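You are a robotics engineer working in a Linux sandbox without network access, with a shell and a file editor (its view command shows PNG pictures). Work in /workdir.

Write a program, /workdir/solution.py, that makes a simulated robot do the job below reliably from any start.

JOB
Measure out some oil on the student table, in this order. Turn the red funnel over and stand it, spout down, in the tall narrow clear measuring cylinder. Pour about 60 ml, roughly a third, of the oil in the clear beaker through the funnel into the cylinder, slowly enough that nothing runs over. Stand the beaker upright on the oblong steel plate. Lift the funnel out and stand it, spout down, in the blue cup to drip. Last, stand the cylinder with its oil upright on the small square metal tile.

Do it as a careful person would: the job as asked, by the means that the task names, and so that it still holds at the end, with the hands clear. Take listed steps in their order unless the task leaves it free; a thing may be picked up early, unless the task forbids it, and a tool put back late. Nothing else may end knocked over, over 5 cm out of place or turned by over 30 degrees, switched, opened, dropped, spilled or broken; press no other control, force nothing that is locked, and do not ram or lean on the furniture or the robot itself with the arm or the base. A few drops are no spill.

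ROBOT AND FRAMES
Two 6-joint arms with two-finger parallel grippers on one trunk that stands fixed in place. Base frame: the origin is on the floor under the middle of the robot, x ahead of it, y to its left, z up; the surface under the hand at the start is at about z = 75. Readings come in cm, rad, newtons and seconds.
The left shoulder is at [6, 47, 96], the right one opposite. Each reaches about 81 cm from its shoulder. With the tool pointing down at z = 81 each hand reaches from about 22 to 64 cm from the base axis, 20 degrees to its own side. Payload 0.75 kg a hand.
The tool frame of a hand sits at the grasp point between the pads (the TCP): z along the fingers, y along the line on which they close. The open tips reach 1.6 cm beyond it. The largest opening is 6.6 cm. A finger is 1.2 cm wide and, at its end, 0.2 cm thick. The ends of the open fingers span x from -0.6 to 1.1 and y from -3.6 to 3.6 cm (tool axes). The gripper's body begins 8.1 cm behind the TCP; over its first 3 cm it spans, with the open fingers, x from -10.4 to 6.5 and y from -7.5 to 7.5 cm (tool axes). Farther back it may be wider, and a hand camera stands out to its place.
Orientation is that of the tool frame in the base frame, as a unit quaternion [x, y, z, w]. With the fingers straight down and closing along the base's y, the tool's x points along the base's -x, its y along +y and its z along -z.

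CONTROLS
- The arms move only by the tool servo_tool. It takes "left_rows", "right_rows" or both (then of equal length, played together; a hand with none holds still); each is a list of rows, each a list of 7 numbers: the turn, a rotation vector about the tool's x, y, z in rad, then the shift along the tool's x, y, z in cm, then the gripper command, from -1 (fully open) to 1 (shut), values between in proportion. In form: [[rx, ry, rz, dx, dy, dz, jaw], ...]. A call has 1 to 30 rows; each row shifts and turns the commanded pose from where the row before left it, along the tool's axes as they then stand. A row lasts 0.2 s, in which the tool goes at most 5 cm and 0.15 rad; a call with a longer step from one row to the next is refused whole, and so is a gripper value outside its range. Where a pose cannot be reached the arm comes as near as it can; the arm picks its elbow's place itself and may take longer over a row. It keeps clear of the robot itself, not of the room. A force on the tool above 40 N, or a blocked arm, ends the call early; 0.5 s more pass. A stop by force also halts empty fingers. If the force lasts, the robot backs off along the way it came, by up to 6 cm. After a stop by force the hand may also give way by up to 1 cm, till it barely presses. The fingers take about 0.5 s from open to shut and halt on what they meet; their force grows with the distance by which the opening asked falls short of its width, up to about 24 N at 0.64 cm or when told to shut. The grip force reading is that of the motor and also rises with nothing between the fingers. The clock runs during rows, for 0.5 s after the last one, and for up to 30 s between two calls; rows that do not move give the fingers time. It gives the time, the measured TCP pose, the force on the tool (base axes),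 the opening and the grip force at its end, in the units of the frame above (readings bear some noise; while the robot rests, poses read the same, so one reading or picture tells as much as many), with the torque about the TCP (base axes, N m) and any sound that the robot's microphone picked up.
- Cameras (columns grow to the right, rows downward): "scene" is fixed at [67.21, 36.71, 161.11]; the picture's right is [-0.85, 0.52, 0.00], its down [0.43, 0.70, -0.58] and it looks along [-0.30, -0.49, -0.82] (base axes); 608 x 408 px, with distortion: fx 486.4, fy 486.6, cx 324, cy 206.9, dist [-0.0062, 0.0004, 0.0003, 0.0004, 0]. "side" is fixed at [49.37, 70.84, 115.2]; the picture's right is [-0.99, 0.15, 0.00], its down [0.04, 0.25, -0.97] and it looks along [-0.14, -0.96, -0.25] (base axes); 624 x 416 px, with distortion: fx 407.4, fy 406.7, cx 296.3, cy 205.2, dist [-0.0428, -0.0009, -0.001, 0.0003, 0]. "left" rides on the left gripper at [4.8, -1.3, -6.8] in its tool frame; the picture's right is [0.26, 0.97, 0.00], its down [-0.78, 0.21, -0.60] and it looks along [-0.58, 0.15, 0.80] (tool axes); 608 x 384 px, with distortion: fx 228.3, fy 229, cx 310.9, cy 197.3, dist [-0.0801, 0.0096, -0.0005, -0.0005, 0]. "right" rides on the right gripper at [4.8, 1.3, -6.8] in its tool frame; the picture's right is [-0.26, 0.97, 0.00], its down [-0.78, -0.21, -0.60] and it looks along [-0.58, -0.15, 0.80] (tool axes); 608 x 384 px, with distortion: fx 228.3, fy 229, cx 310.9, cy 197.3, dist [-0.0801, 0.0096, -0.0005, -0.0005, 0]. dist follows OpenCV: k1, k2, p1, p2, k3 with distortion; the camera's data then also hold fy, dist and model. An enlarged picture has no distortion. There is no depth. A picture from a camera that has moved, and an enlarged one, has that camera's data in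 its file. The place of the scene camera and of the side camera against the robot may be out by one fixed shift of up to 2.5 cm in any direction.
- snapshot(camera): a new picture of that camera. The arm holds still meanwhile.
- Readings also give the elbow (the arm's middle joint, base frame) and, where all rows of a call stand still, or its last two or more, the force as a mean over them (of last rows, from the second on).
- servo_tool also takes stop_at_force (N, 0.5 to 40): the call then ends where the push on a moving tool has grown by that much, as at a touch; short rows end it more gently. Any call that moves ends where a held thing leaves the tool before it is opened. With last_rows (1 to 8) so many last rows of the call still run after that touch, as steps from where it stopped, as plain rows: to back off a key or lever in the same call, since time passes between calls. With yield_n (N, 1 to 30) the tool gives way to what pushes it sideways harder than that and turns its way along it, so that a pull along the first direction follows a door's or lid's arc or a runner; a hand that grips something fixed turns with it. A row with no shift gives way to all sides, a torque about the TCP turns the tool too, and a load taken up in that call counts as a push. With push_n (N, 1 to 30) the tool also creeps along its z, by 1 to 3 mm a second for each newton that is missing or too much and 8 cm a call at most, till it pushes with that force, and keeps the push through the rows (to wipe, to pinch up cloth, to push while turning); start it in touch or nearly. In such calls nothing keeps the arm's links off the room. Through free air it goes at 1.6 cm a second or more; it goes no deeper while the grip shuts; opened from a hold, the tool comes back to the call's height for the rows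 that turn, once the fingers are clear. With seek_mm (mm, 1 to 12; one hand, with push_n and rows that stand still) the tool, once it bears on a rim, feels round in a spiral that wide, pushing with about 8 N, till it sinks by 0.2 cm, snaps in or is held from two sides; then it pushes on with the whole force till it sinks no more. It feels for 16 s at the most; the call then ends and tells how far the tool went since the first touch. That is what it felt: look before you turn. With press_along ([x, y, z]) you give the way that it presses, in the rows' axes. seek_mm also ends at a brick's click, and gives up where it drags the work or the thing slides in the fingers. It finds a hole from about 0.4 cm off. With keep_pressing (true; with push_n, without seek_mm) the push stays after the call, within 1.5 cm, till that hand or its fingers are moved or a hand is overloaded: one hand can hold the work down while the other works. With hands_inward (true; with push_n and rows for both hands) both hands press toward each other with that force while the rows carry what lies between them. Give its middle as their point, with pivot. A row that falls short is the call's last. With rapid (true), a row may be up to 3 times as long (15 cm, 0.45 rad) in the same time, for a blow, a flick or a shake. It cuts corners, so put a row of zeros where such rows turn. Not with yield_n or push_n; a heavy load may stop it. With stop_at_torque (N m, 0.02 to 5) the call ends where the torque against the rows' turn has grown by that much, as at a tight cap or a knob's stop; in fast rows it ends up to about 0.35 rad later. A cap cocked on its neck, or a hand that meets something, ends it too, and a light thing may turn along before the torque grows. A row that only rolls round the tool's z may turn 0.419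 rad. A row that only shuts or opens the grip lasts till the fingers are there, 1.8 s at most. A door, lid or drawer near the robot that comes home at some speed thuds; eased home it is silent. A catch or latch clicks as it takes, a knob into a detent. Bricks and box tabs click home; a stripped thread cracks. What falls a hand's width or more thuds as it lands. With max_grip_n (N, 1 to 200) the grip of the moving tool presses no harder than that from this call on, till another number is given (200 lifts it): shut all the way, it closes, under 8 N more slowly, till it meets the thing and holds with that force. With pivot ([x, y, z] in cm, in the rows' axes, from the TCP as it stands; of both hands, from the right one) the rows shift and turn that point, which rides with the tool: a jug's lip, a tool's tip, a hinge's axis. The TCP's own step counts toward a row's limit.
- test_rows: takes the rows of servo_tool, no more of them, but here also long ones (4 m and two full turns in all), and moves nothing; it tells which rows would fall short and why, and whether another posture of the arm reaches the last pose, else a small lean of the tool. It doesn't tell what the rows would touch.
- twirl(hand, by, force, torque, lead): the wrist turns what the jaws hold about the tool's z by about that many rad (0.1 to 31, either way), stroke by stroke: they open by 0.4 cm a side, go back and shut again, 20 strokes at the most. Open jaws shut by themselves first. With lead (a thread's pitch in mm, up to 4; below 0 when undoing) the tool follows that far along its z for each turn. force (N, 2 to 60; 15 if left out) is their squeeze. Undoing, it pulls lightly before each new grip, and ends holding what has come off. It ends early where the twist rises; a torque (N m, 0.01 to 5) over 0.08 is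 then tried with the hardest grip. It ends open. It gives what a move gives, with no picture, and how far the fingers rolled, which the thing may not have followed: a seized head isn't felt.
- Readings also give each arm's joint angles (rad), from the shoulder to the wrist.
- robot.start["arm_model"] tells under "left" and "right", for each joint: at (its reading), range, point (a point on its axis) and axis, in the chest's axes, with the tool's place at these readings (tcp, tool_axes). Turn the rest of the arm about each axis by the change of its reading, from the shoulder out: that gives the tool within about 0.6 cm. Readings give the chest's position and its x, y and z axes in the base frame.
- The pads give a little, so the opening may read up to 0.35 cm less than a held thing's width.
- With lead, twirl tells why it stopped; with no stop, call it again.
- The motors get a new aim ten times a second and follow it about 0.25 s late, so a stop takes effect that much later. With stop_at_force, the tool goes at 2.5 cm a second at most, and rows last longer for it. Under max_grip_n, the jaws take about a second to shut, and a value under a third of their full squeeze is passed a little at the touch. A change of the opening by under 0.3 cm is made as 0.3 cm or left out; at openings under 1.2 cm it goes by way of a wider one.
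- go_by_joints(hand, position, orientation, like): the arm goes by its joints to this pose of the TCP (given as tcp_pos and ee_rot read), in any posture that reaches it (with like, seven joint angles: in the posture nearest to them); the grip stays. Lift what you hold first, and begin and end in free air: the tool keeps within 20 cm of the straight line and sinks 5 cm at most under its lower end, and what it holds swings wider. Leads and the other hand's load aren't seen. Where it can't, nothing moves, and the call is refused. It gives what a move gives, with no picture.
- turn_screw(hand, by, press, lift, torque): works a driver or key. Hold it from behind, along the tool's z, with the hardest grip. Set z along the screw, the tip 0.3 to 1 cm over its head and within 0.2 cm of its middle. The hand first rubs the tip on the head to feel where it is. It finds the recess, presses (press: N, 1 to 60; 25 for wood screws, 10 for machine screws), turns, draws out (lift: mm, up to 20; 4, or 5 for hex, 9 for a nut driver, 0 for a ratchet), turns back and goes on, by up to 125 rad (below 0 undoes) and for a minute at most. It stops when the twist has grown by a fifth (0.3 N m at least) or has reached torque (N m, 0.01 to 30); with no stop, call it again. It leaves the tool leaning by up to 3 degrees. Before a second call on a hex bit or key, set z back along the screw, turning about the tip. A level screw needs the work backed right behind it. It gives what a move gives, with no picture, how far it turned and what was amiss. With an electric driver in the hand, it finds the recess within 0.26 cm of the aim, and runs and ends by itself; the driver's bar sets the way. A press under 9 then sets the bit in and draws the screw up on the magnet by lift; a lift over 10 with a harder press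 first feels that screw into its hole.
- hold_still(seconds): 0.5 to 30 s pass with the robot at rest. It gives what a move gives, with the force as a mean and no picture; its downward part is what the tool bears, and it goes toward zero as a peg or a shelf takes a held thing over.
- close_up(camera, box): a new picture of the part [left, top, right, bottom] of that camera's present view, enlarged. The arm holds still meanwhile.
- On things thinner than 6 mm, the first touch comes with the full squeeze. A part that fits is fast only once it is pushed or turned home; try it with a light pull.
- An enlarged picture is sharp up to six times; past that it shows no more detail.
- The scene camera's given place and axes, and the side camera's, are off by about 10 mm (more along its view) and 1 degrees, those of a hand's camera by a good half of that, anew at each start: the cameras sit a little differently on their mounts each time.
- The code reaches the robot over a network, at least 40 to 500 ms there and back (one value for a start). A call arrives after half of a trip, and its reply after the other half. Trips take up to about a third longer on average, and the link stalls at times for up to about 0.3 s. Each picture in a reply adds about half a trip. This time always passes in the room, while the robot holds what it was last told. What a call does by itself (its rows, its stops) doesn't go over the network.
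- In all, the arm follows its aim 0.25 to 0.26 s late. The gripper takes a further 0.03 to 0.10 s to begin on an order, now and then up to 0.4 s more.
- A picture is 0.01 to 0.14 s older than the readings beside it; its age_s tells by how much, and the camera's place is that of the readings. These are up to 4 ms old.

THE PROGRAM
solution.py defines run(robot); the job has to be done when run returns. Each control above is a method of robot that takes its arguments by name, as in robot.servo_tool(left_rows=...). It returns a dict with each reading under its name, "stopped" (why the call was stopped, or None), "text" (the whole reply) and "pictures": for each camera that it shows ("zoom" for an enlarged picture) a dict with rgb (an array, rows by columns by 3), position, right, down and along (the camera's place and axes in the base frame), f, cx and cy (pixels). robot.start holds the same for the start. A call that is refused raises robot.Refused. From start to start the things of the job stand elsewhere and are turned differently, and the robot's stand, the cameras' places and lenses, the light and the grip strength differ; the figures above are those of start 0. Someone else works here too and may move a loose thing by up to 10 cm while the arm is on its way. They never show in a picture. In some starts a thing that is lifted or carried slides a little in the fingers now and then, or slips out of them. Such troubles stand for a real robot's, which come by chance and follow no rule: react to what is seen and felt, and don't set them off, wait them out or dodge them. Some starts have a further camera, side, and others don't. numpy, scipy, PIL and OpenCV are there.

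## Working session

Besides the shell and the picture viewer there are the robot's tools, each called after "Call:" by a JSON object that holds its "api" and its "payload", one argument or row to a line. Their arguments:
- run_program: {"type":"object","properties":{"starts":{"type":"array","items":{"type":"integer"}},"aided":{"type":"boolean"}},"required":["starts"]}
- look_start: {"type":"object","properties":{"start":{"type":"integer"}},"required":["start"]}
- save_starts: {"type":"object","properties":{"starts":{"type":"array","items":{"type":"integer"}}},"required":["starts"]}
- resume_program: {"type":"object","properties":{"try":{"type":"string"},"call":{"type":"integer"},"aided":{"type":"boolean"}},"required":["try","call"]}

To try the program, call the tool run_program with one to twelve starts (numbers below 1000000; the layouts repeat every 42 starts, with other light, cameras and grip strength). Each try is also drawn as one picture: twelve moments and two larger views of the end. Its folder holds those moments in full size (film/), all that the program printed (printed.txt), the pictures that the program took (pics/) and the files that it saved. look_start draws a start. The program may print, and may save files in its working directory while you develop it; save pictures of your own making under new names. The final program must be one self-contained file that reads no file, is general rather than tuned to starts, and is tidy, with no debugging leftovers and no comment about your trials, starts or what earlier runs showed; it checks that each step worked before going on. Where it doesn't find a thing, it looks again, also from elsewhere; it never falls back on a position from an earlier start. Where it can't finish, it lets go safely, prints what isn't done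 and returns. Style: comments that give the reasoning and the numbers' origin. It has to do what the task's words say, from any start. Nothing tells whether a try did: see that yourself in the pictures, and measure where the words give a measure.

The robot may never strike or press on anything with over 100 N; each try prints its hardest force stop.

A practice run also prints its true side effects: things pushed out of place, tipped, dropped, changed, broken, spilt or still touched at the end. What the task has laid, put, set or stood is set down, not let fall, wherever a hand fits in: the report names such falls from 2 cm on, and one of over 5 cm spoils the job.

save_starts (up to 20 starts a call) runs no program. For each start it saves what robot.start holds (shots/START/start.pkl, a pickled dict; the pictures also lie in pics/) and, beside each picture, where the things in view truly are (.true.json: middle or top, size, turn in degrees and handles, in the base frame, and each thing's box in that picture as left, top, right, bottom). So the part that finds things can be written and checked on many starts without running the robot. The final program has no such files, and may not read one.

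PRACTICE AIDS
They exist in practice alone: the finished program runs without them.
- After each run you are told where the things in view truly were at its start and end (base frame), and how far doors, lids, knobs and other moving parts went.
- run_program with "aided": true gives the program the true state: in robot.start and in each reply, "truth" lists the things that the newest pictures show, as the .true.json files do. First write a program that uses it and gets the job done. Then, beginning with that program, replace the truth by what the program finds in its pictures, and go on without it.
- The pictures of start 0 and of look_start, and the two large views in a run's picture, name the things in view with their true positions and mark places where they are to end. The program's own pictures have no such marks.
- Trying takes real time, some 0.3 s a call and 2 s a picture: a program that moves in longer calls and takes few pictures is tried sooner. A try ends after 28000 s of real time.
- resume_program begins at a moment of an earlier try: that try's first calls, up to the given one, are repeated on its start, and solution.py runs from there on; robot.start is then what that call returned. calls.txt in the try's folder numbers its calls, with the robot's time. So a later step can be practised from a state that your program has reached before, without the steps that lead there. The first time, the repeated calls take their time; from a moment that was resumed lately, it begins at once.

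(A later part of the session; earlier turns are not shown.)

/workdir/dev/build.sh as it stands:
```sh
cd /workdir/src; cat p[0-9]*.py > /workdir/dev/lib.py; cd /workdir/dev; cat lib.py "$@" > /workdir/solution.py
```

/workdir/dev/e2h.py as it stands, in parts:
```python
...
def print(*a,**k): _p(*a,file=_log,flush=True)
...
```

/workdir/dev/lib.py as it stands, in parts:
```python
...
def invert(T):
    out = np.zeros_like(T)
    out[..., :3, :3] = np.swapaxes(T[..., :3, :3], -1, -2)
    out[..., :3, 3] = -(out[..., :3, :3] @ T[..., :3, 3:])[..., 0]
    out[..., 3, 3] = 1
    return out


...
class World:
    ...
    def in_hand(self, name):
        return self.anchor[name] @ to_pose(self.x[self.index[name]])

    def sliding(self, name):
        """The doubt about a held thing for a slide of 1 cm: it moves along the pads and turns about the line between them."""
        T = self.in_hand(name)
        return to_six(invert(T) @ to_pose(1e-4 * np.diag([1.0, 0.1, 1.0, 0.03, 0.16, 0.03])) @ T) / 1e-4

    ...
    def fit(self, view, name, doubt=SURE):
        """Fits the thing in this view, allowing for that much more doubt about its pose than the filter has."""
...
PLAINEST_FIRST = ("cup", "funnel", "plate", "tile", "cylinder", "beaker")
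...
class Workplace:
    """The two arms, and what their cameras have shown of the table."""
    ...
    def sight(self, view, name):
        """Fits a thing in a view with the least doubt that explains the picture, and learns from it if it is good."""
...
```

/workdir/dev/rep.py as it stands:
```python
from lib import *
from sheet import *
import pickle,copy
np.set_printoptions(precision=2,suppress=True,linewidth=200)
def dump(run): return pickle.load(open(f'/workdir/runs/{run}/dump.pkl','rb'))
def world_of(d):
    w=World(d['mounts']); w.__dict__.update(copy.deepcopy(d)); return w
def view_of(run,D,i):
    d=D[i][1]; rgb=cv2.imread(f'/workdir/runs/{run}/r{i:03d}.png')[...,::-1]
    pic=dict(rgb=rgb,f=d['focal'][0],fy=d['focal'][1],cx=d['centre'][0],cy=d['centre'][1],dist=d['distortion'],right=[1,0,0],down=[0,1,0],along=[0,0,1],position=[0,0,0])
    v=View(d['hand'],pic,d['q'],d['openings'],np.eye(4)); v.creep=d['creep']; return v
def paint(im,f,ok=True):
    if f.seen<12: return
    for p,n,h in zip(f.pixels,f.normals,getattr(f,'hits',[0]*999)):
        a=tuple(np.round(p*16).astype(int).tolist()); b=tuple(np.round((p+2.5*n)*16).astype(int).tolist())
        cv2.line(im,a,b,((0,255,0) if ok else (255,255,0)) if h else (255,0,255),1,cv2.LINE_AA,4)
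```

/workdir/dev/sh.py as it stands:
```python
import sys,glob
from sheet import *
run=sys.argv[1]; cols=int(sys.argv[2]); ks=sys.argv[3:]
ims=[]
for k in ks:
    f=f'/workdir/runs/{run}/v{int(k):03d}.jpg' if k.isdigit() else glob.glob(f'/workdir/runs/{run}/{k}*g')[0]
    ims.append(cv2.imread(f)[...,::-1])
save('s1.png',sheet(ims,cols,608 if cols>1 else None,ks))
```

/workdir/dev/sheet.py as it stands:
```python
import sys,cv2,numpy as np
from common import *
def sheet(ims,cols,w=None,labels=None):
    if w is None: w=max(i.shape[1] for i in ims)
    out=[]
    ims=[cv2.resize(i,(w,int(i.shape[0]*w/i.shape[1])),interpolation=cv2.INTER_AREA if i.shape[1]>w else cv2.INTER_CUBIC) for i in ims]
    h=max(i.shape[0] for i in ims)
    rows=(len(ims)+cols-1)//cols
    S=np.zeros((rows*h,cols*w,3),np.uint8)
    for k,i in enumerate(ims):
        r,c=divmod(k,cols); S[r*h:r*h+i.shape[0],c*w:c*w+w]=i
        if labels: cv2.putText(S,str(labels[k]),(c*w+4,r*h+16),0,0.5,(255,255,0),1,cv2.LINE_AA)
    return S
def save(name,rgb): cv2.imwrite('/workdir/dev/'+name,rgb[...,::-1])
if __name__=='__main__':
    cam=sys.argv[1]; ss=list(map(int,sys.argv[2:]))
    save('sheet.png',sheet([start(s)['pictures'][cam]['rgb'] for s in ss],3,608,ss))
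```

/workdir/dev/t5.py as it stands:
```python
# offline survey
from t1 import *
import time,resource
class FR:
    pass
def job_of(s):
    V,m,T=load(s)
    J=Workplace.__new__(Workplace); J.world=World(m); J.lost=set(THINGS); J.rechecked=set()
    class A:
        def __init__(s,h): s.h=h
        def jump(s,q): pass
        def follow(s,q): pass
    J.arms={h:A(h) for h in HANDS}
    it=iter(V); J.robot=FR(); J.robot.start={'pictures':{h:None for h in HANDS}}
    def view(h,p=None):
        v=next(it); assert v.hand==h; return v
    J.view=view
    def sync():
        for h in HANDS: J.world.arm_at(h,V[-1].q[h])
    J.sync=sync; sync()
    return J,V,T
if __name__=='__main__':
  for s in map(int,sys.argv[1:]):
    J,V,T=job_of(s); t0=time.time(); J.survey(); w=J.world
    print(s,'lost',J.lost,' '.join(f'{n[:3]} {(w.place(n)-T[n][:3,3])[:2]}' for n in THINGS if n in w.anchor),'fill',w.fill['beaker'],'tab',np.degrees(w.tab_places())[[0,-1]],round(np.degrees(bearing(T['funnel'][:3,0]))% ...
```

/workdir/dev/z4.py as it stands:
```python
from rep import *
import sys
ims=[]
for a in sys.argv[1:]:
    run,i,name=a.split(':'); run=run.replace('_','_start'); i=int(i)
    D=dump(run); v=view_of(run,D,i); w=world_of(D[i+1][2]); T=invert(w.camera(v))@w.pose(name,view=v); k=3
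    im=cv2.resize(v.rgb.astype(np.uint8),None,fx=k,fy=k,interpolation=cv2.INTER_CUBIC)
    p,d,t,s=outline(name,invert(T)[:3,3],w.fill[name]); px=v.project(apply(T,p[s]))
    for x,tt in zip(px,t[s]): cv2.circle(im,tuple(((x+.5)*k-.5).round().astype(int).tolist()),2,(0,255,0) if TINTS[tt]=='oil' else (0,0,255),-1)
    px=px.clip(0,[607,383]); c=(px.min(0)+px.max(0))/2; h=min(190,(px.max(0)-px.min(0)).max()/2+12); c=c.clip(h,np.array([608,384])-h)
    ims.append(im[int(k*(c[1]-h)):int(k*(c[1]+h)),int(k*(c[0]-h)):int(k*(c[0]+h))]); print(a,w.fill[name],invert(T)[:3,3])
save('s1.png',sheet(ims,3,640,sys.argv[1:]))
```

```bash
cd /workdir/dev; ls ../runs | tr '\n' ' ' | cut -c1-600; echo; sed -n 1,25p t1.py | cut -c1-200
```

```text
004_start0 005_start0 006_start1 006_start19 006_start4 007_start19 008_start19 009_start19 010_start19 011_start16 011_start21 011_start23 012_start16 012_start21 012_start23 013_start100 013_start101 013_start102 013_start103 013_start104 013_start105 013_start106 013_start107 013_start108 013_start109 013_start110 013_start111 014_start19 015_start200 015_start201 015_start202 015_start203 015_start204 015_start205 015_start206 015_start207 015_start208 015_start209 015_start211 015_start212 016_start252 016_start256 016_start261 016_start264 016_start268 016_start272 016_start275 016_start

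from lib import *
from sheet import *
np.set_printoptions(precision=2,suppress=True,linewidth=200)
LONG=dict(zip(['funnel','cylinder','beaker','plate','cup','tile'],names))
def tpose(n,t):
    T=shift(t['centre'][0],t['centre'][1],75)@turn(Z,np.radians(t['yaw']))
    return T@shift(x=-1.0) if n=='funnel' else T
def load(s):
    o,t,st=pickle.load(open(glob.glob(f'/workdir/runs/013_start{s}/data.pkl')[0],'rb'))
    q={h:qq for h,qq,_,_ in o[:2]}; mounts={h:invert(forward(h,qq))@camera_pose(p) for h,qq,_,p in o[:2]}
    V=[]
    for h,qq,w,p in o:
        q=dict(q); q[h]=qq; V.append(View(h,p,q,{'left':6.6,'right':6.6},mounts[h]))
    return V,mounts,{n:tpose(n,t[LONG[n]]) for n in THINGS}
def paint(im,f,k=1):
    if f.seen<12: return
    for p,n,h in zip(f.pixels,f.normals,getattr(f,'hits',[0]*999)):
        a=tuple(np.round((p*k+(k-1)/2)*16).astype(int).tolist()); b=tuple(np.round(((p+2.5*n)*k+(k-1)/2)*16).astype(int).tolist())
        cv2.line(im,a,b,(0,255,0) if h else (255,0,255),1,cv2.LINE_AA,4)
if __name__=='__main__':
    import time
    V,m,T=load(int(sys.argv[1])); W=World(m); ims=[]
    for n in THINGS: W.put(n,T[n],[.05,.05,.02,.003,.003,.01])
    for v in V:
        for h in HANDS: W.arm_at(h,v.q[h])
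```

```bash
cd /workdir/dev; (python t5.py 100 101 102 103 104 105 > o1.txt 2>&1 &); python t5.py 106 107 108 109 110 111 > o2.txt 2>&1; sleep 8; cat o1.txt o2.txt | cut -c1-220; bash build.sh dbg.py
```

```text
100 lost set() fun [ 1.22 -0.69] cyl [ 1.5  -0.52] bea [ 1.08 -0.3 ] cup [ 1.89 -0.98] pla [ 1.3  -0.31] til [ 1.05 -0.38] fill 6.307515973212894 tab [ 7.5 15. ] 14 t13 206
101 lost set() fun [ 1.   -0.04] cyl [0.95 0.23] bea [0.84 0.44] cup [1.15 0.06] pla [0.93 0.41] til [0.77 0.11] fill 5.867710985807924 tab [90.  97.5] 94 t14 244
102 lost set() fun [ 0.44 -0.6 ] cyl [ 0.72 -0.6 ] bea [ 0.55 -0.31] cup [ 0.97 -1.08] pla [ 0.9  -0.37] til [ 0.5  -0.37] fill 5.918288963469804 tab [292.5 300. ] 296 t16 281
103 lost set() fun [ 0.3  -0.18] cyl [ 0.4  -0.11] bea [ 0.35 -0.03] cup [ 0.49 -0.31] pla [0.65 0.04] til [ 0.26 -0.14] fill 6.042048424759506 tab [172.5 172.5] 173 t12 317
104 lost set() fun [0.7  0.09] cyl [0.86 0.49] bea [0.27 0.28] cup [0.95 0.18] pla [0.41 0.65] til [0.4  0.35] fill 5.9719882287631725 tab [22.5 30. ] 25 t12 353
105 lost set() fun [ 0.47 -0.55] cyl [0.2  0.19] bea [ 0.03 -0.02] cup [ 0.55 -0.22] pla [0.38 0.08] til [ 0.25 -0.2 ] fill 6.009194151133002 tab [157.5 165. ] 163 t12 390
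106 lost set() fun [ 0.73 -0.14] cyl [0.6  0.14] bea [0.34 0.33] cup [0.95 0.26] pla [0.54 0.59] til [0.45 0.16] fill 5.980195446648707 tab [97.5 97.5] 96 t10 206
107 lost set() fun [ 0.51 -0.5 ] cyl [0.61 0.01] bea [0.45 0.14] cup [ 1.01 -0.64] pla [0.48 0.09] til [ 0.46 -0.1 ] fill 5.725966346487271 tab [232.5 232.5] 232 t14 243
108 lost set() fun [ 0.08 -0.55] cyl [-0.   -0.26] bea [ 0.06 -0.14] cup [ 0.25 -0.39] pla [ 0.08 -0.02] til [-0.17 -0.18] fill 6.100787933649755 tab [165.  172.5] 170 t14 280
109 lost set() fun [-0.28 -0.21] cyl [-0.11 -0.26] bea [-0.07  0.1 ] cup [-0.03 -0.23] pla [-0.01 -0.03] til [-0.27 -0.12] fill 5.917167406613779 tab [  0.  352.5] 1 t13 316
110 lost set() fun [ 0.25 -0.36] cyl [ 0.28 -0.22] bea [0.29 0.05] cup [ 0.51 -0.23] pla [0.31 0.18] til [ 0.09 -0.2 ] fill 5.857172422863794 tab [157.5 165. ] 162 t16 349
111 lost set() fun [ 0.84 -0.35] cyl [ 0.99 -0.27] bea [ 0.99 -0.08] cup [ 1.4  -0.31] pla [1.1  0.12] til [ 0.69 -0.13] fill 5.7101399233510515 tab [0.  7.5] 7 t16 389
```

Call:
{"api": "run_program", "payload": {
  "starts": [252,268,303,306,317,333,340,347,359,371],
  "aided": true
}}

```text
start 252: the program ran to its end; ended at 620 s after 275 calls; force stops 0; side effects: none; picture: runs/023_start252/film.png
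truly, at the start (base frame, cm): funnel middle [41.0, -24.0, 81.2], turned 149.0 degrees; measuring cylinder middle [51.8, -8.1, 83.5], turned 113.0 degrees; fresh oil beaker middle [28.2, 14.8, 79.5], turned 87.0 degrees; steel slide plate middle [56.7, 12.1, 75.6], turned 120.0 degrees; condensate cup middle [58.2, -18.3, 79.5], turned 118.0 degrees; polished metal tile middle [38.2, -4.7, 75.4], turned 95.0 degrees
truly, at the end (base frame, cm): funnel middle [57.6, -18.9, 81.9], turned -134.0 degrees; measuring cylinder middle [38.5, -5.0, 84.4], turned 133.0 degrees; valve stand middle [769.2, -218.7, 115.4], turned -90.0 degrees; fresh oil beaker middle [57.2, 11.7, 80.7], turned 159.0 degrees; steel slide plate middle [56.7, 12.1, 75.6], turned 120.0 degrees; condensate cup middle [58.2, -18.3, 79.5], turned 118.0 degrees; polished metal tile middle [38.2, -4.7, 75.4], turned 95.0 degrees; index card middle [33.0, 47.0, 75.1], turned -86.0 degrees; exercise sheet middle [40.0, -51.0, 75.0], its own corners [[23.8, -42.7, 75.0], [26.7, -63.5, 75.0], [56.2, -59.3, 75.0], [53.2, -38.5, 75.0]], 100% lying open; index card middle [50.0, 45.0, 75.1], turned -96.0 degrees
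Poured about 57 ml. All is done.

start 268: the program ran to its end; ended at 622 s after 262 calls; force stops 0; side effects: none; picture: runs/023_start268/film.png
truly, at the start (base frame, cm): funnel middle [42.9, -23.9, 81.2], turned 14.0 degrees; measuring cylinder middle [62.3, -8.4, 83.5], turned -168.0 degrees; fresh oil beaker middle [53.5, 9.0, 79.5], turned -92.0 degrees; steel slide plate middle [69.2, 17.7, 75.6], turned 114.0 degrees; condensate cup middle [73.7, -18.5, 79.5], turned 61.0 degrees; polished metal tile middle [41.9, -7.4, 75.4], turned 56.0 degrees
truly, at the end (base frame, cm): funnel middle [74.7, -18.1, 82.0], turned 19.0 degrees; measuring cylinder middle [42.1, -7.0, 84.4], turned -149.0 degrees; valve stand middle [784.2, -223.7, 115.4], turned -90.0 degrees; fresh oil beaker middle [69.4, 17.7, 80.7], turned -77.0 degrees; steel slide plate middle [69.2, 17.7, 75.6], turned 114.0 degrees; condensate cup middle [73.8, -18.4, 79.5], turned 60.0 degrees; polished metal tile middle [41.9, -7.4, 75.4], turned 56.0 degrees; index card middle [48.0, 42.0, 75.1], turned -86.0 degrees
Poured about 58 ml. All is done.

start 303: the program ran to its end; ended at 547 s after 270 calls; force stops 0; side effects: none; picture: runs/023_start303/film.png
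truly, at the start (base frame, cm): funnel middle [43.7, -11.7, 81.2], turned 172.0 degrees; measuring cylinder middle [56.1, -11.8, 83.5], turned 11.0 degrees; fresh oil beaker middle [52.0, 1.6, 79.5], turned 77.0 degrees; steel slide plate middle [54.0, 23.9, 75.6], turned 116.0 degrees; condensate cup middle [56.5, -19.6, 79.5], turned -90.0 degrees; polished metal tile middle [24.9, 4.3, 75.4], turned -50.0 degrees
truly, at the end (base frame, cm): funnel middle [55.9, -19.9, 81.9], turned -162.0 degrees; measuring cylinder middle [24.9, 4.2, 84.4], turned -10.0 degrees; valve stand middle [769.3, -213.5, 115.4], turned -90.0 degrees; fresh oil beaker middle [54.4, 23.6, 80.7], turned 63.0 degrees; steel slide plate middle [54.0, 23.9, 75.6], turned 116.0 degrees; condensate cup middle [56.7, -19.6, 79.5], turned -89.0 degrees; polished metal tile middle [24.9, 4.3, 75.4], turned -49.0 degrees; exercise sheet middle [40.0, -46.0, 75.0], its own corners [[23.8, -37.7, 75.0], [26.8, -58.5, 75.0], [56.2, -54.3, 75.0], [53.2, -33.5, 75.0]], 100% lying open; index card middle [33.0, 52.0, 75.1], turned -86.0 degrees
Trouble: the cylinder is not seen in its place
Poured about 58 ml. All is done.

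start 306: the program ran to its end; ended at 574 s after 272 calls; force stops 0; side effects: none; picture: runs/023_start306/film.png
truly, at the start (base frame, cm): funnel middle [36.1, -13.3, 81.2], turned -123.0 degrees; measuring cylinder middle [55.3, 10.8, 83.5], turned -169.0 degrees; fresh oil beaker middle [47.0, 24.6, 79.5], turned -130.0 degrees; steel slide plate middle [67.2, 16.3, 75.6], turned 8.0 degrees; condensate cup middle [64.3, -5.2, 79.5], turned 55.0 degrees; polished metal tile middle [38.3, 8.2, 75.4], turned -99.0 degrees
truly, at the end (base frame, cm): funnel middle [63.5, -5.1, 81.9], turned 164.0 degrees; measuring cylinder middle [38.6, 8.0, 84.4], turned 176.0 degrees; valve stand middle [779.3, -208.5, 115.4], turned -90.0 degrees; fresh oil beaker middle [67.4, 16.5, 80.7], turned -153.0 degrees; steel slide plate middle [67.2, 16.3, 75.6], turned 8.0 degrees; condensate cup middle [64.3, -5.3, 79.5], turned 55.0 degrees; polished metal tile middle [38.3, 8.2, 75.4], turned -99.0 degrees; exercise sheet middle [50.0, -41.0, 75.0], its own corners [[33.8, -32.7, 75.0], [36.8, -53.5, 75.0], [66.2, -49.3, 75.0], [63.2, -28.5, 75.0]], 100% lying open
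Trouble: the left arm was stopped (it fell short)
Poured about 58 ml. All is done.

start 317: the program ran to its end; ended at 496 s after 249 calls; force stops 0; side effects: none; picture: runs/023_start317/film.png
truly, at the start (base frame, cm): funnel middle [47.7, -24.9, 81.2], turned -128.0 degrees; measuring cylinder middle [57.2, 10.1, 83.5], turned -134.0 degrees; fresh oil beaker middle [45.4, 20.1, 79.5], turned -144.0 degrees; steel slide plate middle [66.7, 25.7, 75.6], turned 50.0 degrees; condensate cup middle [70.0, -25.2, 79.5], turned -147.0 degrees; polished metal tile middle [55.8, 0.1, 75.4], turned 179.0 degrees
truly, at the end (base frame, cm): funnel middle [69.9, -24.2, 82.0], turned 98.0 degrees; measuring cylinder middle [55.5, -0.4, 84.4], turned -158.0 degrees; valve stand middle [789.3, -218.5, 115.4], turned -90.0 degrees; fresh oil beaker middle [66.6, 25.7, 80.7], turned -168.0 degrees; steel slide plate middle [66.7, 25.7, 75.6], turned 50.0 degrees; condensate cup middle [70.0, -25.2, 79.5], turned -147.0 degrees; polished metal tile middle [55.8, 0.1, 75.4], turned 179.0 degrees
Poured about 58 ml. All is done.

start 333: the program ran to its end; ended at 457 s after 221 calls; force stops 0; side effects: none; picture: runs/023_start333/film.png
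truly, at the start (base frame, cm): funnel middle [37.8, -16.3, 81.2], turned -129.0 degrees; measuring cylinder middle [51.8, 10.6, 83.5], turned -167.0 degrees; fresh oil beaker middle [36.2, 33.3, 79.5], turned 164.0 degrees; steel slide plate middle [57.7, 25.5, 75.6], turned -162.0 degrees; condensate cup middle [56.2, -9.1, 79.5], turned -132.0 degrees; polished metal tile middle [27.2, 9.6, 75.4], turned 80.0 degrees
truly, at the end (base frame, cm): funnel middle [55.3, -8.8, 82.0], turned 163.0 degrees; measuring cylinder middle [27.5, 9.7, 84.4], turned 139.0 degrees; valve stand middle [769.3, -208.5, 115.4], turned -90.0 degrees; fresh oil beaker middle [57.7, 25.6, 80.7], turned -158.0 degrees; steel slide plate middle [57.7, 25.5, 75.6], turned -162.0 degrees; condensate cup middle [56.2, -9.1, 79.5], turned -132.0 degrees; polished metal tile middle [27.2, 9.6, 75.4], turned 80.0 degrees; exercise sheet middle [40.0, -41.0, 75.0], its own corners [[23.8, -32.7, 75.0], [26.8, -53.5, 75.0], [56.2, -49.3, 75.0], [53.2, -28.5, 75.0]], 100% lying open
Poured about 63 ml. All is done.

start 340: the program ran to its end; ended at 465 s after 222 calls; force stops 0; side effects: none; picture: runs/023_start340/film.png
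truly, at the start (base frame, cm): funnel middle [42.4, -21.1, 81.2], turned -33.0 degrees; measuring cylinder middle [51.1, -0.6, 83.5], turned 54.0 degrees; fresh oil beaker middle [38.9, 9.6, 79.5], turned -152.0 degrees; steel slide plate middle [56.6, 15.6, 75.6], turned -106.0 degrees; condensate cup middle [59.1, -18.9, 79.5], turned 85.0 degrees; polished metal tile middle [31.3, -5.3, 75.4], turned -2.0 degrees
truly, at the end (base frame, cm): funnel middle [58.7, -18.1, 81.9], turned 123.0 degrees; measuring cylinder middle [31.5, -4.8, 84.4], turned 93.0 degrees; valve stand middle [769.2, -213.7, 115.4], turned -90.0 degrees; fresh oil beaker middle [56.5, 15.5, 80.7], turned -103.0 degrees; steel slide plate middle [56.6, 15.6, 75.6], turned -106.0 degrees; condensate cup middle [59.1, -18.9, 79.5], turned 85.0 degrees; polished metal tile middle [31.3, -5.3, 75.4], turned -2.0 degrees; exercise sheet middle [40.0, -46.0, 75.0], its own corners [[23.8, -37.7, 75.0], [26.7, -58.5, 75.0], [56.2, -54.3, 75.0], [53.2, -33.5, 75.0]], 100% lying open; index card middle [33.0, 52.0, 75.1], turned -86.0 degrees
Poured about 57 ml. All is done.

start 347: the program ran to its end; ended at 527 s after 224 calls; force stops 0; side effects: none; picture: runs/023_start347/film.png
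truly, at the start (base frame, cm): funnel middle [48.6, -15.5, 81.2], turned -2.0 degrees; measuring cylinder middle [36.0, -16.9, 83.5], turned -82.0 degrees; fresh oil beaker middle [46.0, 5.7, 79.5], turned 150.0 degrees; steel slide plate middle [57.9, 19.8, 75.6], turned -168.0 degrees; condensate cup middle [62.9, -17.5, 79.5], turned 126.0 degrees; polished metal tile middle [33.4, -8.3, 75.4], turned 107.0 degrees
truly, at the end (base frame, cm): funnel middle [62.4, -18.4, 82.0], turned -118.0 degrees; measuring cylinder middle [33.7, -7.8, 84.4], turned -55.0 degrees; valve stand middle [774.3, -223.5, 115.4], turned -90.0 degrees; fresh oil beaker middle [57.8, 19.6, 80.7], turned 174.0 degrees; steel slide plate middle [57.9, 19.8, 75.6], turned -168.0 degrees; condensate cup middle [62.9, -17.5, 79.5], turned 126.0 degrees; polished metal tile middle [33.4, -8.3, 75.4], turned 107.0 degrees; index card middle [38.0, 42.0, 75.1], turned -86.0 degrees; index card middle [55.0, 40.0, 75.1], turned -96.0 degrees
Poured about 61 ml. All is done.

start 359: the program ran to its end; ended at 512 s after 242 calls; force stops 0; side effects: none; picture: runs/023_start359/film.png
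truly, at the start (base frame, cm): funnel middle [47.7, -24.9, 81.2], turned -128.0 degrees; measuring cylinder middle [57.2, 10.1, 83.5], turned -134.0 degrees; fresh oil beaker middle [45.4, 20.1, 79.5], turned -144.0 degrees; steel slide plate middle [66.7, 25.7, 75.6], turned 50.0 degrees; condensate cup middle [70.0, -25.2, 79.5], turned -147.0 degrees; polished metal tile middle [55.8, 0.1, 75.4], turned 179.0 degrees
truly, at the end (base frame, cm): funnel middle [69.2, -24.6, 81.9], turned 145.0 degrees; measuring cylinder middle [55.8, -0.2, 84.4], turned -132.0 degrees; valve stand middle [789.3, -218.5, 115.4], turned -90.0 degrees; fresh oil beaker middle [66.8, 25.7, 80.7], turned -147.0 degrees; steel slide plate middle [66.7, 25.7, 75.6], turned 50.0 degrees; condensate cup middle [70.0, -25.2, 79.5], turned -147.0 degrees; polished metal tile middle [55.8, 0.1, 75.4], turned 179.0 degrees
Poured about 59 ml. All is done.

start 371: the program ran to its end; ended at 568 s after 262 calls; force stops 0; side effects: none; picture: runs/023_start371/film.png
truly, at the start (base frame, cm): funnel middle [37.5, -18.4, 81.2], turned 173.0 degrees; measuring cylinder middle [43.7, 2.8, 83.5], turned -37.0 degrees; fresh oil beaker middle [27.8, 11.8, 79.5], turned 144.0 degrees; steel slide plate middle [52.4, 16.3, 75.6], turned -25.0 degrees; condensate cup middle [61.8, 0.4, 79.5], turned 51.0 degrees; polished metal tile middle [28.7, -1.0, 75.4], turned 108.0 degrees
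truly, at the end (base frame, cm): funnel middle [61.3, -0.6, 82.0], turned -127.0 degrees; measuring cylinder middle [29.0, -1.3, 84.4], turned -69.0 degrees; valve stand middle [769.2, -223.7, 115.4], turned -90.0 degrees; fresh oil beaker middle [52.2, 16.4, 80.7], turned -140.0 degrees; steel slide plate middle [52.4, 16.3, 75.6], turned -25.0 degrees; condensate cup middle [61.9, 0.3, 79.5], turned 52.0 degrees; polished metal tile middle [28.7, -1.0, 75.4], turned 108.0 degrees; index card middle [33.0, 42.0, 75.1], turned -86.0 degrees; index card middle [50.0, 40.0, 75.1], turned -96.0 degrees
Trouble: the left arm was stopped (stopped in row 7 (left hand): the held thing left the tool; the commanded pose is now the measured one)
Poured about 63 ml. All is done.
```

```bash
cd /workdir/runs; for s in 303 306 371; do echo == $s; grep -n -B9 -A12 "TROUBLE" 023_start$s/log.txt | cut -c1-170; done
```

```text
== 303
57-   v32 r  pla* 52/52 cyl* 24/39 bea* 56/64 fun* 34/34
58-   err  fun [0.57 0.17 0.2 ] tilt 15/164 z102.7
59-[87 t180] set_down funnel cylinder
60-  [89] go r [ 1.19 -0.24  2.29 -0.61  0.47  0.86] tcp [ 25. -13.  99.] miss 0.25
61-   v33 r  cup* 51/52 pla* 50/52 til* 17/17 cyl!* 29/64 cyl!* 33/64 bea* 66/66 fun* 36/36
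62-   err  fun [0.52 0.23 0.39] tilt 16/164 z102.7
63-   v34 l  til* 40/40 cyl!* 20/57 cyl!* 22/57 bea!* 11/28 bea!* 11/28 fun* 10/15
64-   err  fun [0.51 0.16 0.23] tilt 16/164 z102.7
65-   err  fun [0.51 0.16 0.23] tilt 16/164 z102.7 cyl [ 0.59 -0.02  0.  ] bea [ 0.32 -0.02 -0.  ] pla [ 0.36  0.01 -0.03] cup [ 0.61 -0.06 -0.  ] til [0.34 0.15 0.05]
66:[91] TROUBLE the cylinder is not seen in its place ['next_step', 'set_up', 'funnel_into', 'set_down', 'go_near', 'confirm']
67-[91 t191] recover
68-[92 t193] look_around
69-  [93] go r [ 0.66  0.33  1.38  0.31  1.23 -1.01] tcp [ 42. -12. 100.] miss 0.50
70-  [95] go r [ 1.3   0.01  1.59 -0.19  1.32  0.77] tcp [ 21.  -8. 106.] miss 0.44
71-  [98] go r [ 0.04 -0.03  1.62  0.76  1.53 -1.6 ] tcp [ 41. -32. 111.] miss 0.44
72-  [100] go r [ 0.86 -0.05  1.16  0.11  1.69 -0.21] tcp [ 29. -17. 122.] miss 0.27
73-   locate cylinder [40.09  4.54 75.  ]
74-   err  fun [0.49 0.08 0.26] tilt 16/164 z102.5 cyl [ 0.39  0.54 -0.  ] bea [ 0.4  -0.04 -0.  ] pla [ 0.44  0.03 -0.04] cup [ 0.52 -0.11 -0.  ] til [0.26 0.02 0.06]
75-   v39 l  til* 40/40 cyl* 32/52 bea!* 9/15 fun* 11/15
76-   v40 r  cup* 52/52 pla* 52/52 til* 40/40 cyl* 62/64 bea* 63/64 fun* 34/34
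77-   err  fun [0.43 0.14 0.27] tilt 16/164 z102.5
78-[103 t217] set_down funnel cylinder
== 306
161-   v85 r  cup* 25/25 fun* 26/33 pla* 41/41 til* 32/40 bea* 47/53 cyl* 70/73
162-   err  cyl [ 0.44 -0.42  0.09] tilt 1/1 z79.9
163-   v86 l  cup* 25/40 fun* 22/28 pla* 31/37 bea* 56/62 cyl!* 14/47 cyl!* 23/46 cyl!* 22/46
164-   v87 r  cup* 25/25 fun* 25/32 pla* 40/41 til* 29/40 bea* 43/53 cyl* 61/71
165-   err  cyl [ 0.39 -0.41  0.16] tilt 1/3 z77.5
166-[259 t543] let_go cylinder
167-   v88 r  cup* 25/26 fun* 25/32 pla* 41/41 til* 29/40 cyl* 74/78 bea* 47/53
168-[264 t555] stand_clear
169-   err  fun [ 0.48 -0.56 -0.02] cyl [ 0.35 -0.39  0.02] bea [ 0.61 -0.6  -0.03] pla [ 0.73 -0.58 -0.03] cup [ 0.57 -0.55 -0.01] til [ 0.55 -0.51  0.07]
170:[266] TROUBLE the left arm was stopped (it fell short) ['stand_clear', 'go', 'follow', 'follow', 'send']
171-[266 t560] recover
172-[268 t564] stand_clear
173-  [269] go l [ 0.56 -0.48  2.    0.07  1.   -0.2 ] tcp [ 34.  28. 111.] miss 0.24
174-  [270] go r [ 0.55 -0.49  2.    0.15  1.02 -0.17] tcp [ 33. -28. 111.] miss 0.22
175-   v89 l  cup* 36/36 fun* 38/38 pla* 38/38 til!* 5/17 til!* 7/18 cyl* 48/61 bea* 58/62
176-   v90 r  cup* 34/35 fun* 42/44 pla* 40/40 til* 30/40 cyl* 77/78 bea* 33/35
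177-real 1484 cpu 35 MB 230
== 371
54-   gauge 5.65
55-   v31 l  til!* 16/38 til!* 15/38 bea* 45/57
56-  [83] shut left 6.29 miss 0.39
57-   v32 l  til* 40/40 bea* 37/51
58-   v33 r  cup* 52/52 fun* 22/23 pla* 38/40 til* 23/23 cyl* 29/43 bea* 49/55
59-   err  bea [ 0.46  0.32 -0.13] tilt 1/1 z79.1
60-  [87] go r [ 1.1  -0.19  2.25 -0.55  0.36  0.68] tcp [ 29. -14.  98.] miss 0.53
61-   STOPPED 88 stopped in row 7 (left hand): the held thing left the tool; the commanded pose is now the measured one
62-   err  fun [ 0.46 -0.08  0.13] cyl [ 0.45 -0.08  0.04] bea [2.02 0.55 4.09] tilt 1/0 z75.0 pla [ 0.71 -0.12 -0.02] cup [ 0.95 -0.18 -0.02] til [ 0.41 -0.    0.06]
63:[89] TROUBLE the left arm was stopped (stopped in row 7 (left hand): the held thing left the tool; the commanded pose is now the measured one) ['next_step', 'pour', 'g
64-[89 t203] recover
65-[94 t214] look_around
66-  [95] go l [ 0.49  0.48  1.15  0.3   1.71 -2.14] tcp [43. 20. 99.] miss 0.07
67-  [97] go l [-0.14 -0.35  2.17  0.52  1.46 -1.82] tcp [ 30.  41. 102.] miss 0.15
68-  [99] go r [ 1.04  0.31  1.43  0.17  1.09 -0.65] tcp [30. -3. 99.] miss 0.60
69-  [101] go r [ 0.48 -0.33  1.92  0.62  1.23 -1.25] tcp [ 30. -23. 111.] miss 0.77
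70-   locate beaker [26.3  11.82 75.  ]
71-   err  fun [ 0.45 -0.1   0.11] cyl [ 0.44 -0.08  0.04] bea [0.3  0.12 0.  ] pla [ 0.69  0.01 -0.03] cup [ 0.7  -0.23  0.01] til [ 0.36 -0.01  0.06]
72-[102 t233] pour
73-[102 t233] pick beaker
74-  [103] go r [ 0.48  0.1   1.91  0.92  1.11 -1.83] tcp [ 35. -17. 100.] miss 0.67
75-  [105] go l [ 0.25  0.33  1.86  0.75  1.42 -2.24] tcp [36. 26. 91.] miss 0.26
```

```bash
cd /workdir/runs; for d in 023_*; do echo "$d $(grep -h 'gauge' $d/log.txt | tr -d '\n' | sed 's/ *gauge//g') | $(grep -h ' level ' $d/log.txt | awk '{printf "%s:%s ",$5,$NF}') $(tail -1 $d/log.txt)"; grep -h "TRUTH\|SOUND" $d/log.txt | cut -c1-140; done
```

```text
023_start252  6.10 5.89 3.72 | 36.7/41:0.3 47.6/52:8.4 47.6/52:11.7 47.6/52:11.4 55.3/60:46.4 55.3/60:46.4 57.7/62:55.2 57.7/62:54.2 59.0/63:63.4 0.2/6:57.4  real 1760 cpu 37 MB 225
023_start268  5.83 5.83 3.68 | 36.7/32:0.3 47.4/42:0.3 54.8/50:0.3 61.6/56:27.9 61.6/56:29.4 68.1/63:59.3 0.6/8:58.3  real 1613 cpu 37 MB 221
023_start303  5.82 5.78 3.82 | 36.7/38:0.3 47.3/48:0.3 55.0/56:30.6 55.0/57:31.6 60.2/62:55.5 60.2/62:60.5 0.4/2:58.0  real 1500 cpu 40 MB 228
   TRUTH 27 cylinder [56.1, -11.8, 83.5] -> [56.4, -11.8, 83.5] tilt 1 yaw 11.0 11.0
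023_start306  6.24 5.90 3.83 | 37.0/41:0.3 47.6/52:7.5 47.6/52:12.3 47.6/52:9.6 55.2/59:43.0 55.2/59:48.0 55.2/60:45.8 57.7/62:58.9 0.2/5:58.0  real 1484 cpu 35 MB 230
   TRUTH 175 funnel [54.8, 10.0, 91.3] -> [55.2, 9.7, 91.7] tilt 175 yaw -125.0 -123.0
023_start317  6.02 5.85 3.80 | 36.6/37:0.3 47.4/47:0.3 55.3/55:25.4 55.3/55:23.6 61.7/62:56.1 61.7/62:59.9 0.2/1:58.0  real 1255 cpu 35 MB 253
   TRUTH 161 funnel [56.4, 9.7, 91.2] -> [56.8, 9.4, 91.9] tilt 178 yaw -153.0 -152.0
023_start333  6.10 5.74 3.59 | 36.8/41:0.3 47.3/52:7.2 47.3/52:9.0 55.1/59:44.6 55.1/59:43.0 58.5/63:64.0 0.4/5:63.0  real 1213 cpu 30 MB 222
   TRUTH 158 funnel [51.1, 9.9, 91.3] -> [51.2, 10.1, 91.2] tilt 176 yaw -138.0 -135.0
023_start340  5.95 5.80 3.65 | 37.0/38:0.3 47.5/49:0.3 55.6/57:31.6 55.6/57:34.7 55.6/57:32.2 61.0/62:58.6 0.4/3:57.4  real 1237 cpu 36 MB 222
   TRUTH 157 funnel [50.1, -0.7, 91.3] -> [50.4, -0.4, 91.6] tilt 177 yaw -175.0 -177.0
023_start347  6.01 5.75 3.89 | 36.7/40:0.3 47.7/51:3.0 55.4/58:38.7 55.4/59:36.2 59.8/63:62.4 0.9/4:60.8  real 1343 cpu 34 MB 221
   TRUTH 164 funnel [35.0, -17.5, 91.3] -> [35.0, -17.3, 91.3] tilt 180 yaw -154.0 -155.0
023_start359  6.31 5.92 3.92 | 36.6/36:0.3 47.2/47:0.3 55.0/55:23.9 55.0/55:25.1 61.5/61:54.9 61.5/61:52.0 62.9/63:60.8 0.3/1:58.9  real 1351 cpu 35 MB 224
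023_start371  5.70 5.65 5.68 3.40 | 36.8/41:0.3 47.6/52:3.6 47.6/52:6.3 55.0/59:42.1 55.0/59:39.6 59.1/64:60.8 0.2/5:63.4  real 1448 cpu 38 MB 225
```

```bash
cd /workdir/dev; sed -n 47,53p ../runs/023_start371/log.txt | cut -c1-150; sed -n 83,90p ../runs/023_start371/calls.txt; cat ../runs/023_start371/printed.txt | cut -c1-300; python - <<'E'
from rep import *
import glob
for d in sorted(glob.glob('/workdir/runs/023_*')):
    run=d.split('/')[-1]; D=dump(run)
    held=[k for k,x in enumerate(D) if 'beaker' in x[2]['holder']]
    for k in [k for k in held if k-1 not in held]:
        w=world_of(D[min(k+2,held[-1])][2] if k+2 in held else D[k+1][2]); G=invert(w.in_hand('beaker')); T=w.in_hand('beaker')
        a=T[:3,3]+T[:3,2]*(-T[0,3]/T[0,2])
        w2=world_of(D[held[-1]][2]); G2=invert(w2.in_hand('beaker'))
        print(run,'tcp height %.2f'%G[2,3],'axis at x=0: y,z',a[1:],'dip %.2f'%np.arcsin(-G[2,2]),'open',D[k][1]['openings'][w.holder['beaker']],'| end height %.2f dip %.2f'%(G2[2,3],np.arcsin(-G2[2,2])))
E
python sh.py 023_start371 3 31 32 33
```

```text
[67 t159] pick beaker
  [68] go r [ 1.35 -0.04  1.99 -0.33  0.53  0.45] tcp [20. -5. 99.] miss 0.41
  [70] go l [ 0.49  0.39  1.57  0.7   1.34 -0.74] tcp [39. 15. 94.] miss 0.17
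   v27 r  cup* 52/52 fun* 21/23 pla* 48/49 til* 23/23 cyl* 28/43 bea* 64/64
  [72] go l [ 0.49  0.8   1.57  0.87  1.45 -2.46] tcp [33. 15. 80.] miss 0.17
   v28 l  til* 34/40 cyl!* 7/14 bea* 47/60
   v29 l  til* 23/40 bea* 50/60
83 189.7 s servo_tool
84 193.7 s servo_tool
85 193.9 s snapshot
86 194.4 s snapshot
87 198.0 s servo_tool
88 202.1 s servo_tool
89 203.1 s go_by_joints
90 205.8 s servo_tool
Trouble: the left arm was stopped (stopped in row 7 (left hand): the held thing left the tool; the commanded pose is now the measured one)
Poured about 63 ml. All is done.
023_start252 tcp height 3.78 axis at x=0: y,z [-0.01  0.07] dip 0.62 open 6.29 | end height 3.94 dip 0.55
023_start268 tcp height 6.33 axis at x=0: y,z [-0.05 -0.26] dip 0.74 open 6.39 | end height 6.46 dip 0.75
023_start303 tcp height 2.75 axis at x=0: y,z [-0.06  0.58] dip 0.60 open 6.26 | end height 2.98 dip 0.59
023_start306 tcp height 2.55 axis at x=0: y,z [0.07 0.32] dip 0.63 open 6.24 | end height 2.57 dip 0.62
023_start317 tcp height 2.59 axis at x=0: y,z [0.21 0.18] dip 0.60 open 6.14 | end height 2.60 dip 0.60
023_start333 tcp height 1.43 axis at x=0: y,z [0.01 1.88] dip 0.51 open 6.22 | end height 2.84 dip 0.64
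023_start340 tcp height 2.45 axis at x=0: y,z [0.03 0.19] dip 0.60 open 6.28 | end height 2.40 dip 0.58
023_start347 tcp height 2.66 axis at x=0: y,z [0.08 0.15] dip 0.50 open 6.27 | end height 2.83 dip 0.52
023_start359 tcp height 2.39 axis at x=0: y,z [-0.05  0.4 ] dip 0.61 open 6.21 | end height 2.49 dip 0.63
023_start371 tcp height 3.12 axis at x=0: y,z [-0.12 -0.1 ] dip 0.60 open 6.29 | end height 2.65 dip 0.58
023_start371 tcp height 2.77 axis at x=0: y,z [-0.06  0.02] dip 0.60 open 6.34 | end height 2.65 dip 0.58
```

View /workdir/dev/s1.png

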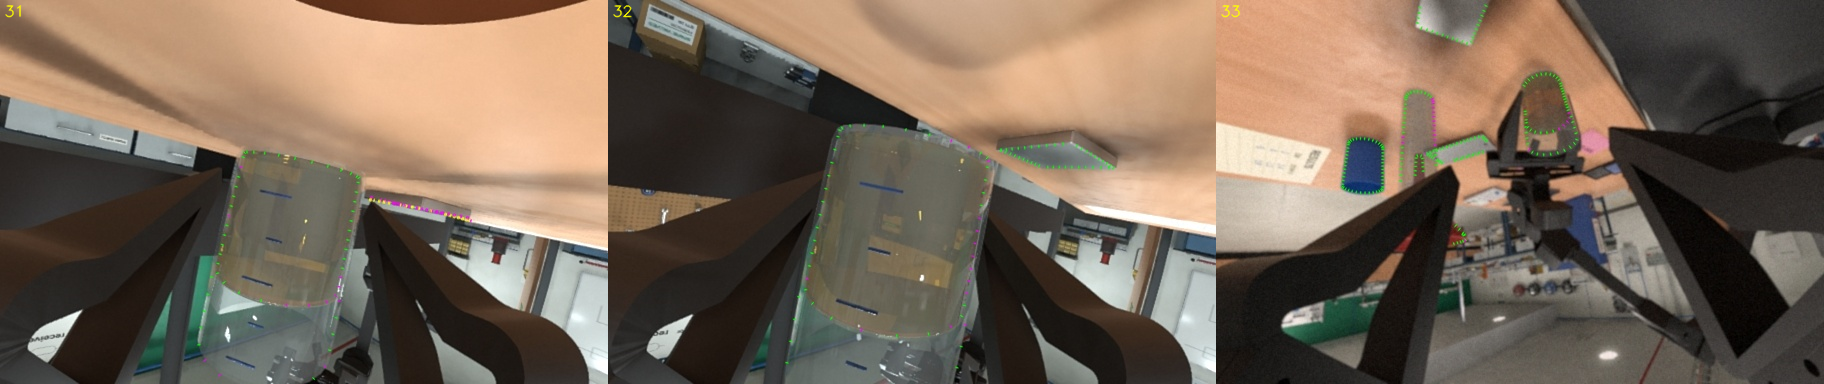

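```bash
cd /workdir/dev; for s in 268 252 333; do echo == $s; grep -A19 "pick beaker" ../runs/023_start$s/log.txt | grep -v " go r" | sed -e 's/ \(cup\|til\|pla\|cyl\|fun\)!\?\* [0-9]*\/[0-9]*\((m[0-9]*)\)\?//g' | cut -c1-120; done
```

```text
== 268
[106 t248] pick beaker
  [110] go l [ 0.38  0.48  1.7  -1.42 -0.47  1.07] tcp [58. 17. 94.] miss 0.39
   v39 r  bea* 63/66
  [112] go l [ 0.39  0.75  1.68 -1.56 -0.65  0.95] tcp [52. 15. 80.] miss 0.23
   v40 l  bea* 43/60
   v41 l  bea* 45/60
   gauge 5.83
   v43 l  bea* 38/60
  [122] shut left 6.26 miss 0.19
   v44 l  bea* 37/51
   v45 r  bea* 50/53
   err  bea [ 0.91 -0.16 -0.03] tilt 7/8 z74.9
  [128] go l [ 0.62  0.5   1.41 -0.3   0.35  0.16] tcp [59. 11. 98.] miss 0.44
   v46 r  bea* 38/51
   err  bea [ 0.84 -0.3  -0.06] tilt 8/8 z90.6
  [130] go l [ 0.72  0.37  1.28  0.34  0.75 -0.53] tcp [ 49.   4. 106.] miss 0.31
   v47 l  bea* 39/48
   v48 r  bea* 48/57
== 252
[105 t241] pick beaker
  [108] go l [ 0.46  0.37  1.58  0.53  1.22 -0.21] tcp [42. 19. 93.] miss 0.24
   v39 r  bea* 64/64
  [110] go l [ 0.43  0.79  1.58  0.82  1.49 -2.55] tcp [34. 18. 80.] miss 0.36
   v40 l  bea* 36/60
   v41 l  bea!* 31/60 bea!* 31/60
   v42 r  bea* 57/64
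   gauge 5.89
   v44 l  bea* 43/60
  [120] shut left 6.24 miss 0.10
   v45 l  bea* 45/58
   v46 r  bea* 44/52
   err  bea [ 0.71  0.26 -0.01] tilt 1/0 z78.1
  [125] go l [ 0.49  0.38  1.5   0.94  1.43 -1.87] tcp [ 38.  12. 100.] miss 0.36
   v47 r 
   err  bea [0.27 0.33 0.15] tilt 2/4 z96.0
  [127] go l [ 0.53  0.48  1.27  0.84  0.84 -1.2 ] tcp [ 52.   7. 103.] miss 0.44
   v48 l  bea* 35/57
== 333
[73 t158] pick beaker
  [76] go l [ 0.14  0.35  1.63  0.31  1.07 -2.38] tcp [49. 36. 91.] miss 0.29
   v27 r  bea* 66/66
  [78] go l [-0.14  0.69  1.81  0.78  1.39 -2.63] tcp [39. 39. 80.] miss 0.22
   v28 l  bea* 43/60
   v29 l  bea* 46/60
   gauge 5.74
   v31 l  bea* 40/57
  [89] shut left 6.22 miss 0.20
   v32 l  bea* 35/50
   v33 r  bea* 52/66
   err  bea [-1.64 -1.04  1.14] tilt 5/0 z79.3
  [94] go l [ 0.06  0.38  1.77  1.05  1.18 -2.08] tcp [46. 29. 93.] miss 0.28
   v34 r 
   err  bea [-0.94 -1.29  1.14] tilt 9/4 z89.6
  [96] go l [ 0.29  0.39  1.55  1.25  0.93 -1.7 ] tcp [ 52.  17. 101.] miss 0.23
   v35 l  bea!* 28/53 bea!* 28/53 bea!* 30/47
   v36 r  bea* 37/54
```

```bash
cd /workdir/dev; python z4.py 023_333:31:beaker 023_333:32:beaker 023_333:35:beaker; cp s1.png s2.png; python - <<'E'
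from rep import *
run='023_start333'; D=dump(run)
for j in (32,33,35,36):
    w=world_of(D[j][2]); v=view_of(run,D,j); W=Workplace.__new__(Workplace); W.world=w
    for n in PLAINEST_FIRST[:-1]: W.sight(v,n)
    print(j,[ (f.matched,f.seen,f.change.round(2).tolist()) for f in (w.fit(v,'beaker',s*w.sliding('beaker')) for s in (0.12,0.5,1.5))],np.sqrt(np.diag(w.fit(v,'beaker').prior)))
E
python sh.py 023_start333 3 32 33 35
```

```text
023_333:31:beaker 5.739128506253335 [3.28 7.38 2.48]
023_333:32:beaker 5.739128506253335 [3.37 7.38 2.45]
023_333:35:beaker 5.739128506253335 [4.2  8.82 0.39]
32 [(35, 50, [-0.11, 0.01, 0.02, 0.0, 0.0, -0.0]), (35, 50, [-0.11, 0.01, 0.02, 0.0, 0.0, -0.0]), (35, 50, [-0.14, 0.0, 0.02, 0.0, 0.01, 0.0])] [0.22 0.21 0.21 0.03 0.03 0.08]
33 [(38, 54, [-0.04, -0.08, -0.03, -0.0, 0.0, 0.0]), (40, 56, [-0.2, -0.36, 0.11, -0.0, -0.0, 0.0]), (52, 66, [-0.76, -1.39, 1.19, 0.08, -0.04, 0.0])] [0.14 0.14 0.12 0.02 0.02 0.08]
35 [(28, 53, [0.19, 0.35, -0.19, 0.02, -0.02, -0.0]), (28, 53, [0.19, 0.35, -0.17, 0.01, -0.02, -0.0]), (30, 47, [0.53, 1.3, -1.26, -0.21, 0.16, -0.02])] [0.3  0.49 0.58 0.11 0.07 0.09]
36 [(37, 54, [0.2, 0.48, -1.36, -0.12, 0.09, -0.01]), (38, 54, [0.2, 0.47, -1.4, -0.12, 0.09, -0.01]), (37, 54, [0.21, 0.49, -1.41, -0.11, 0.1, -0.01])] [0.36 0.51 0.62 0.11 0.07 0.09]
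```

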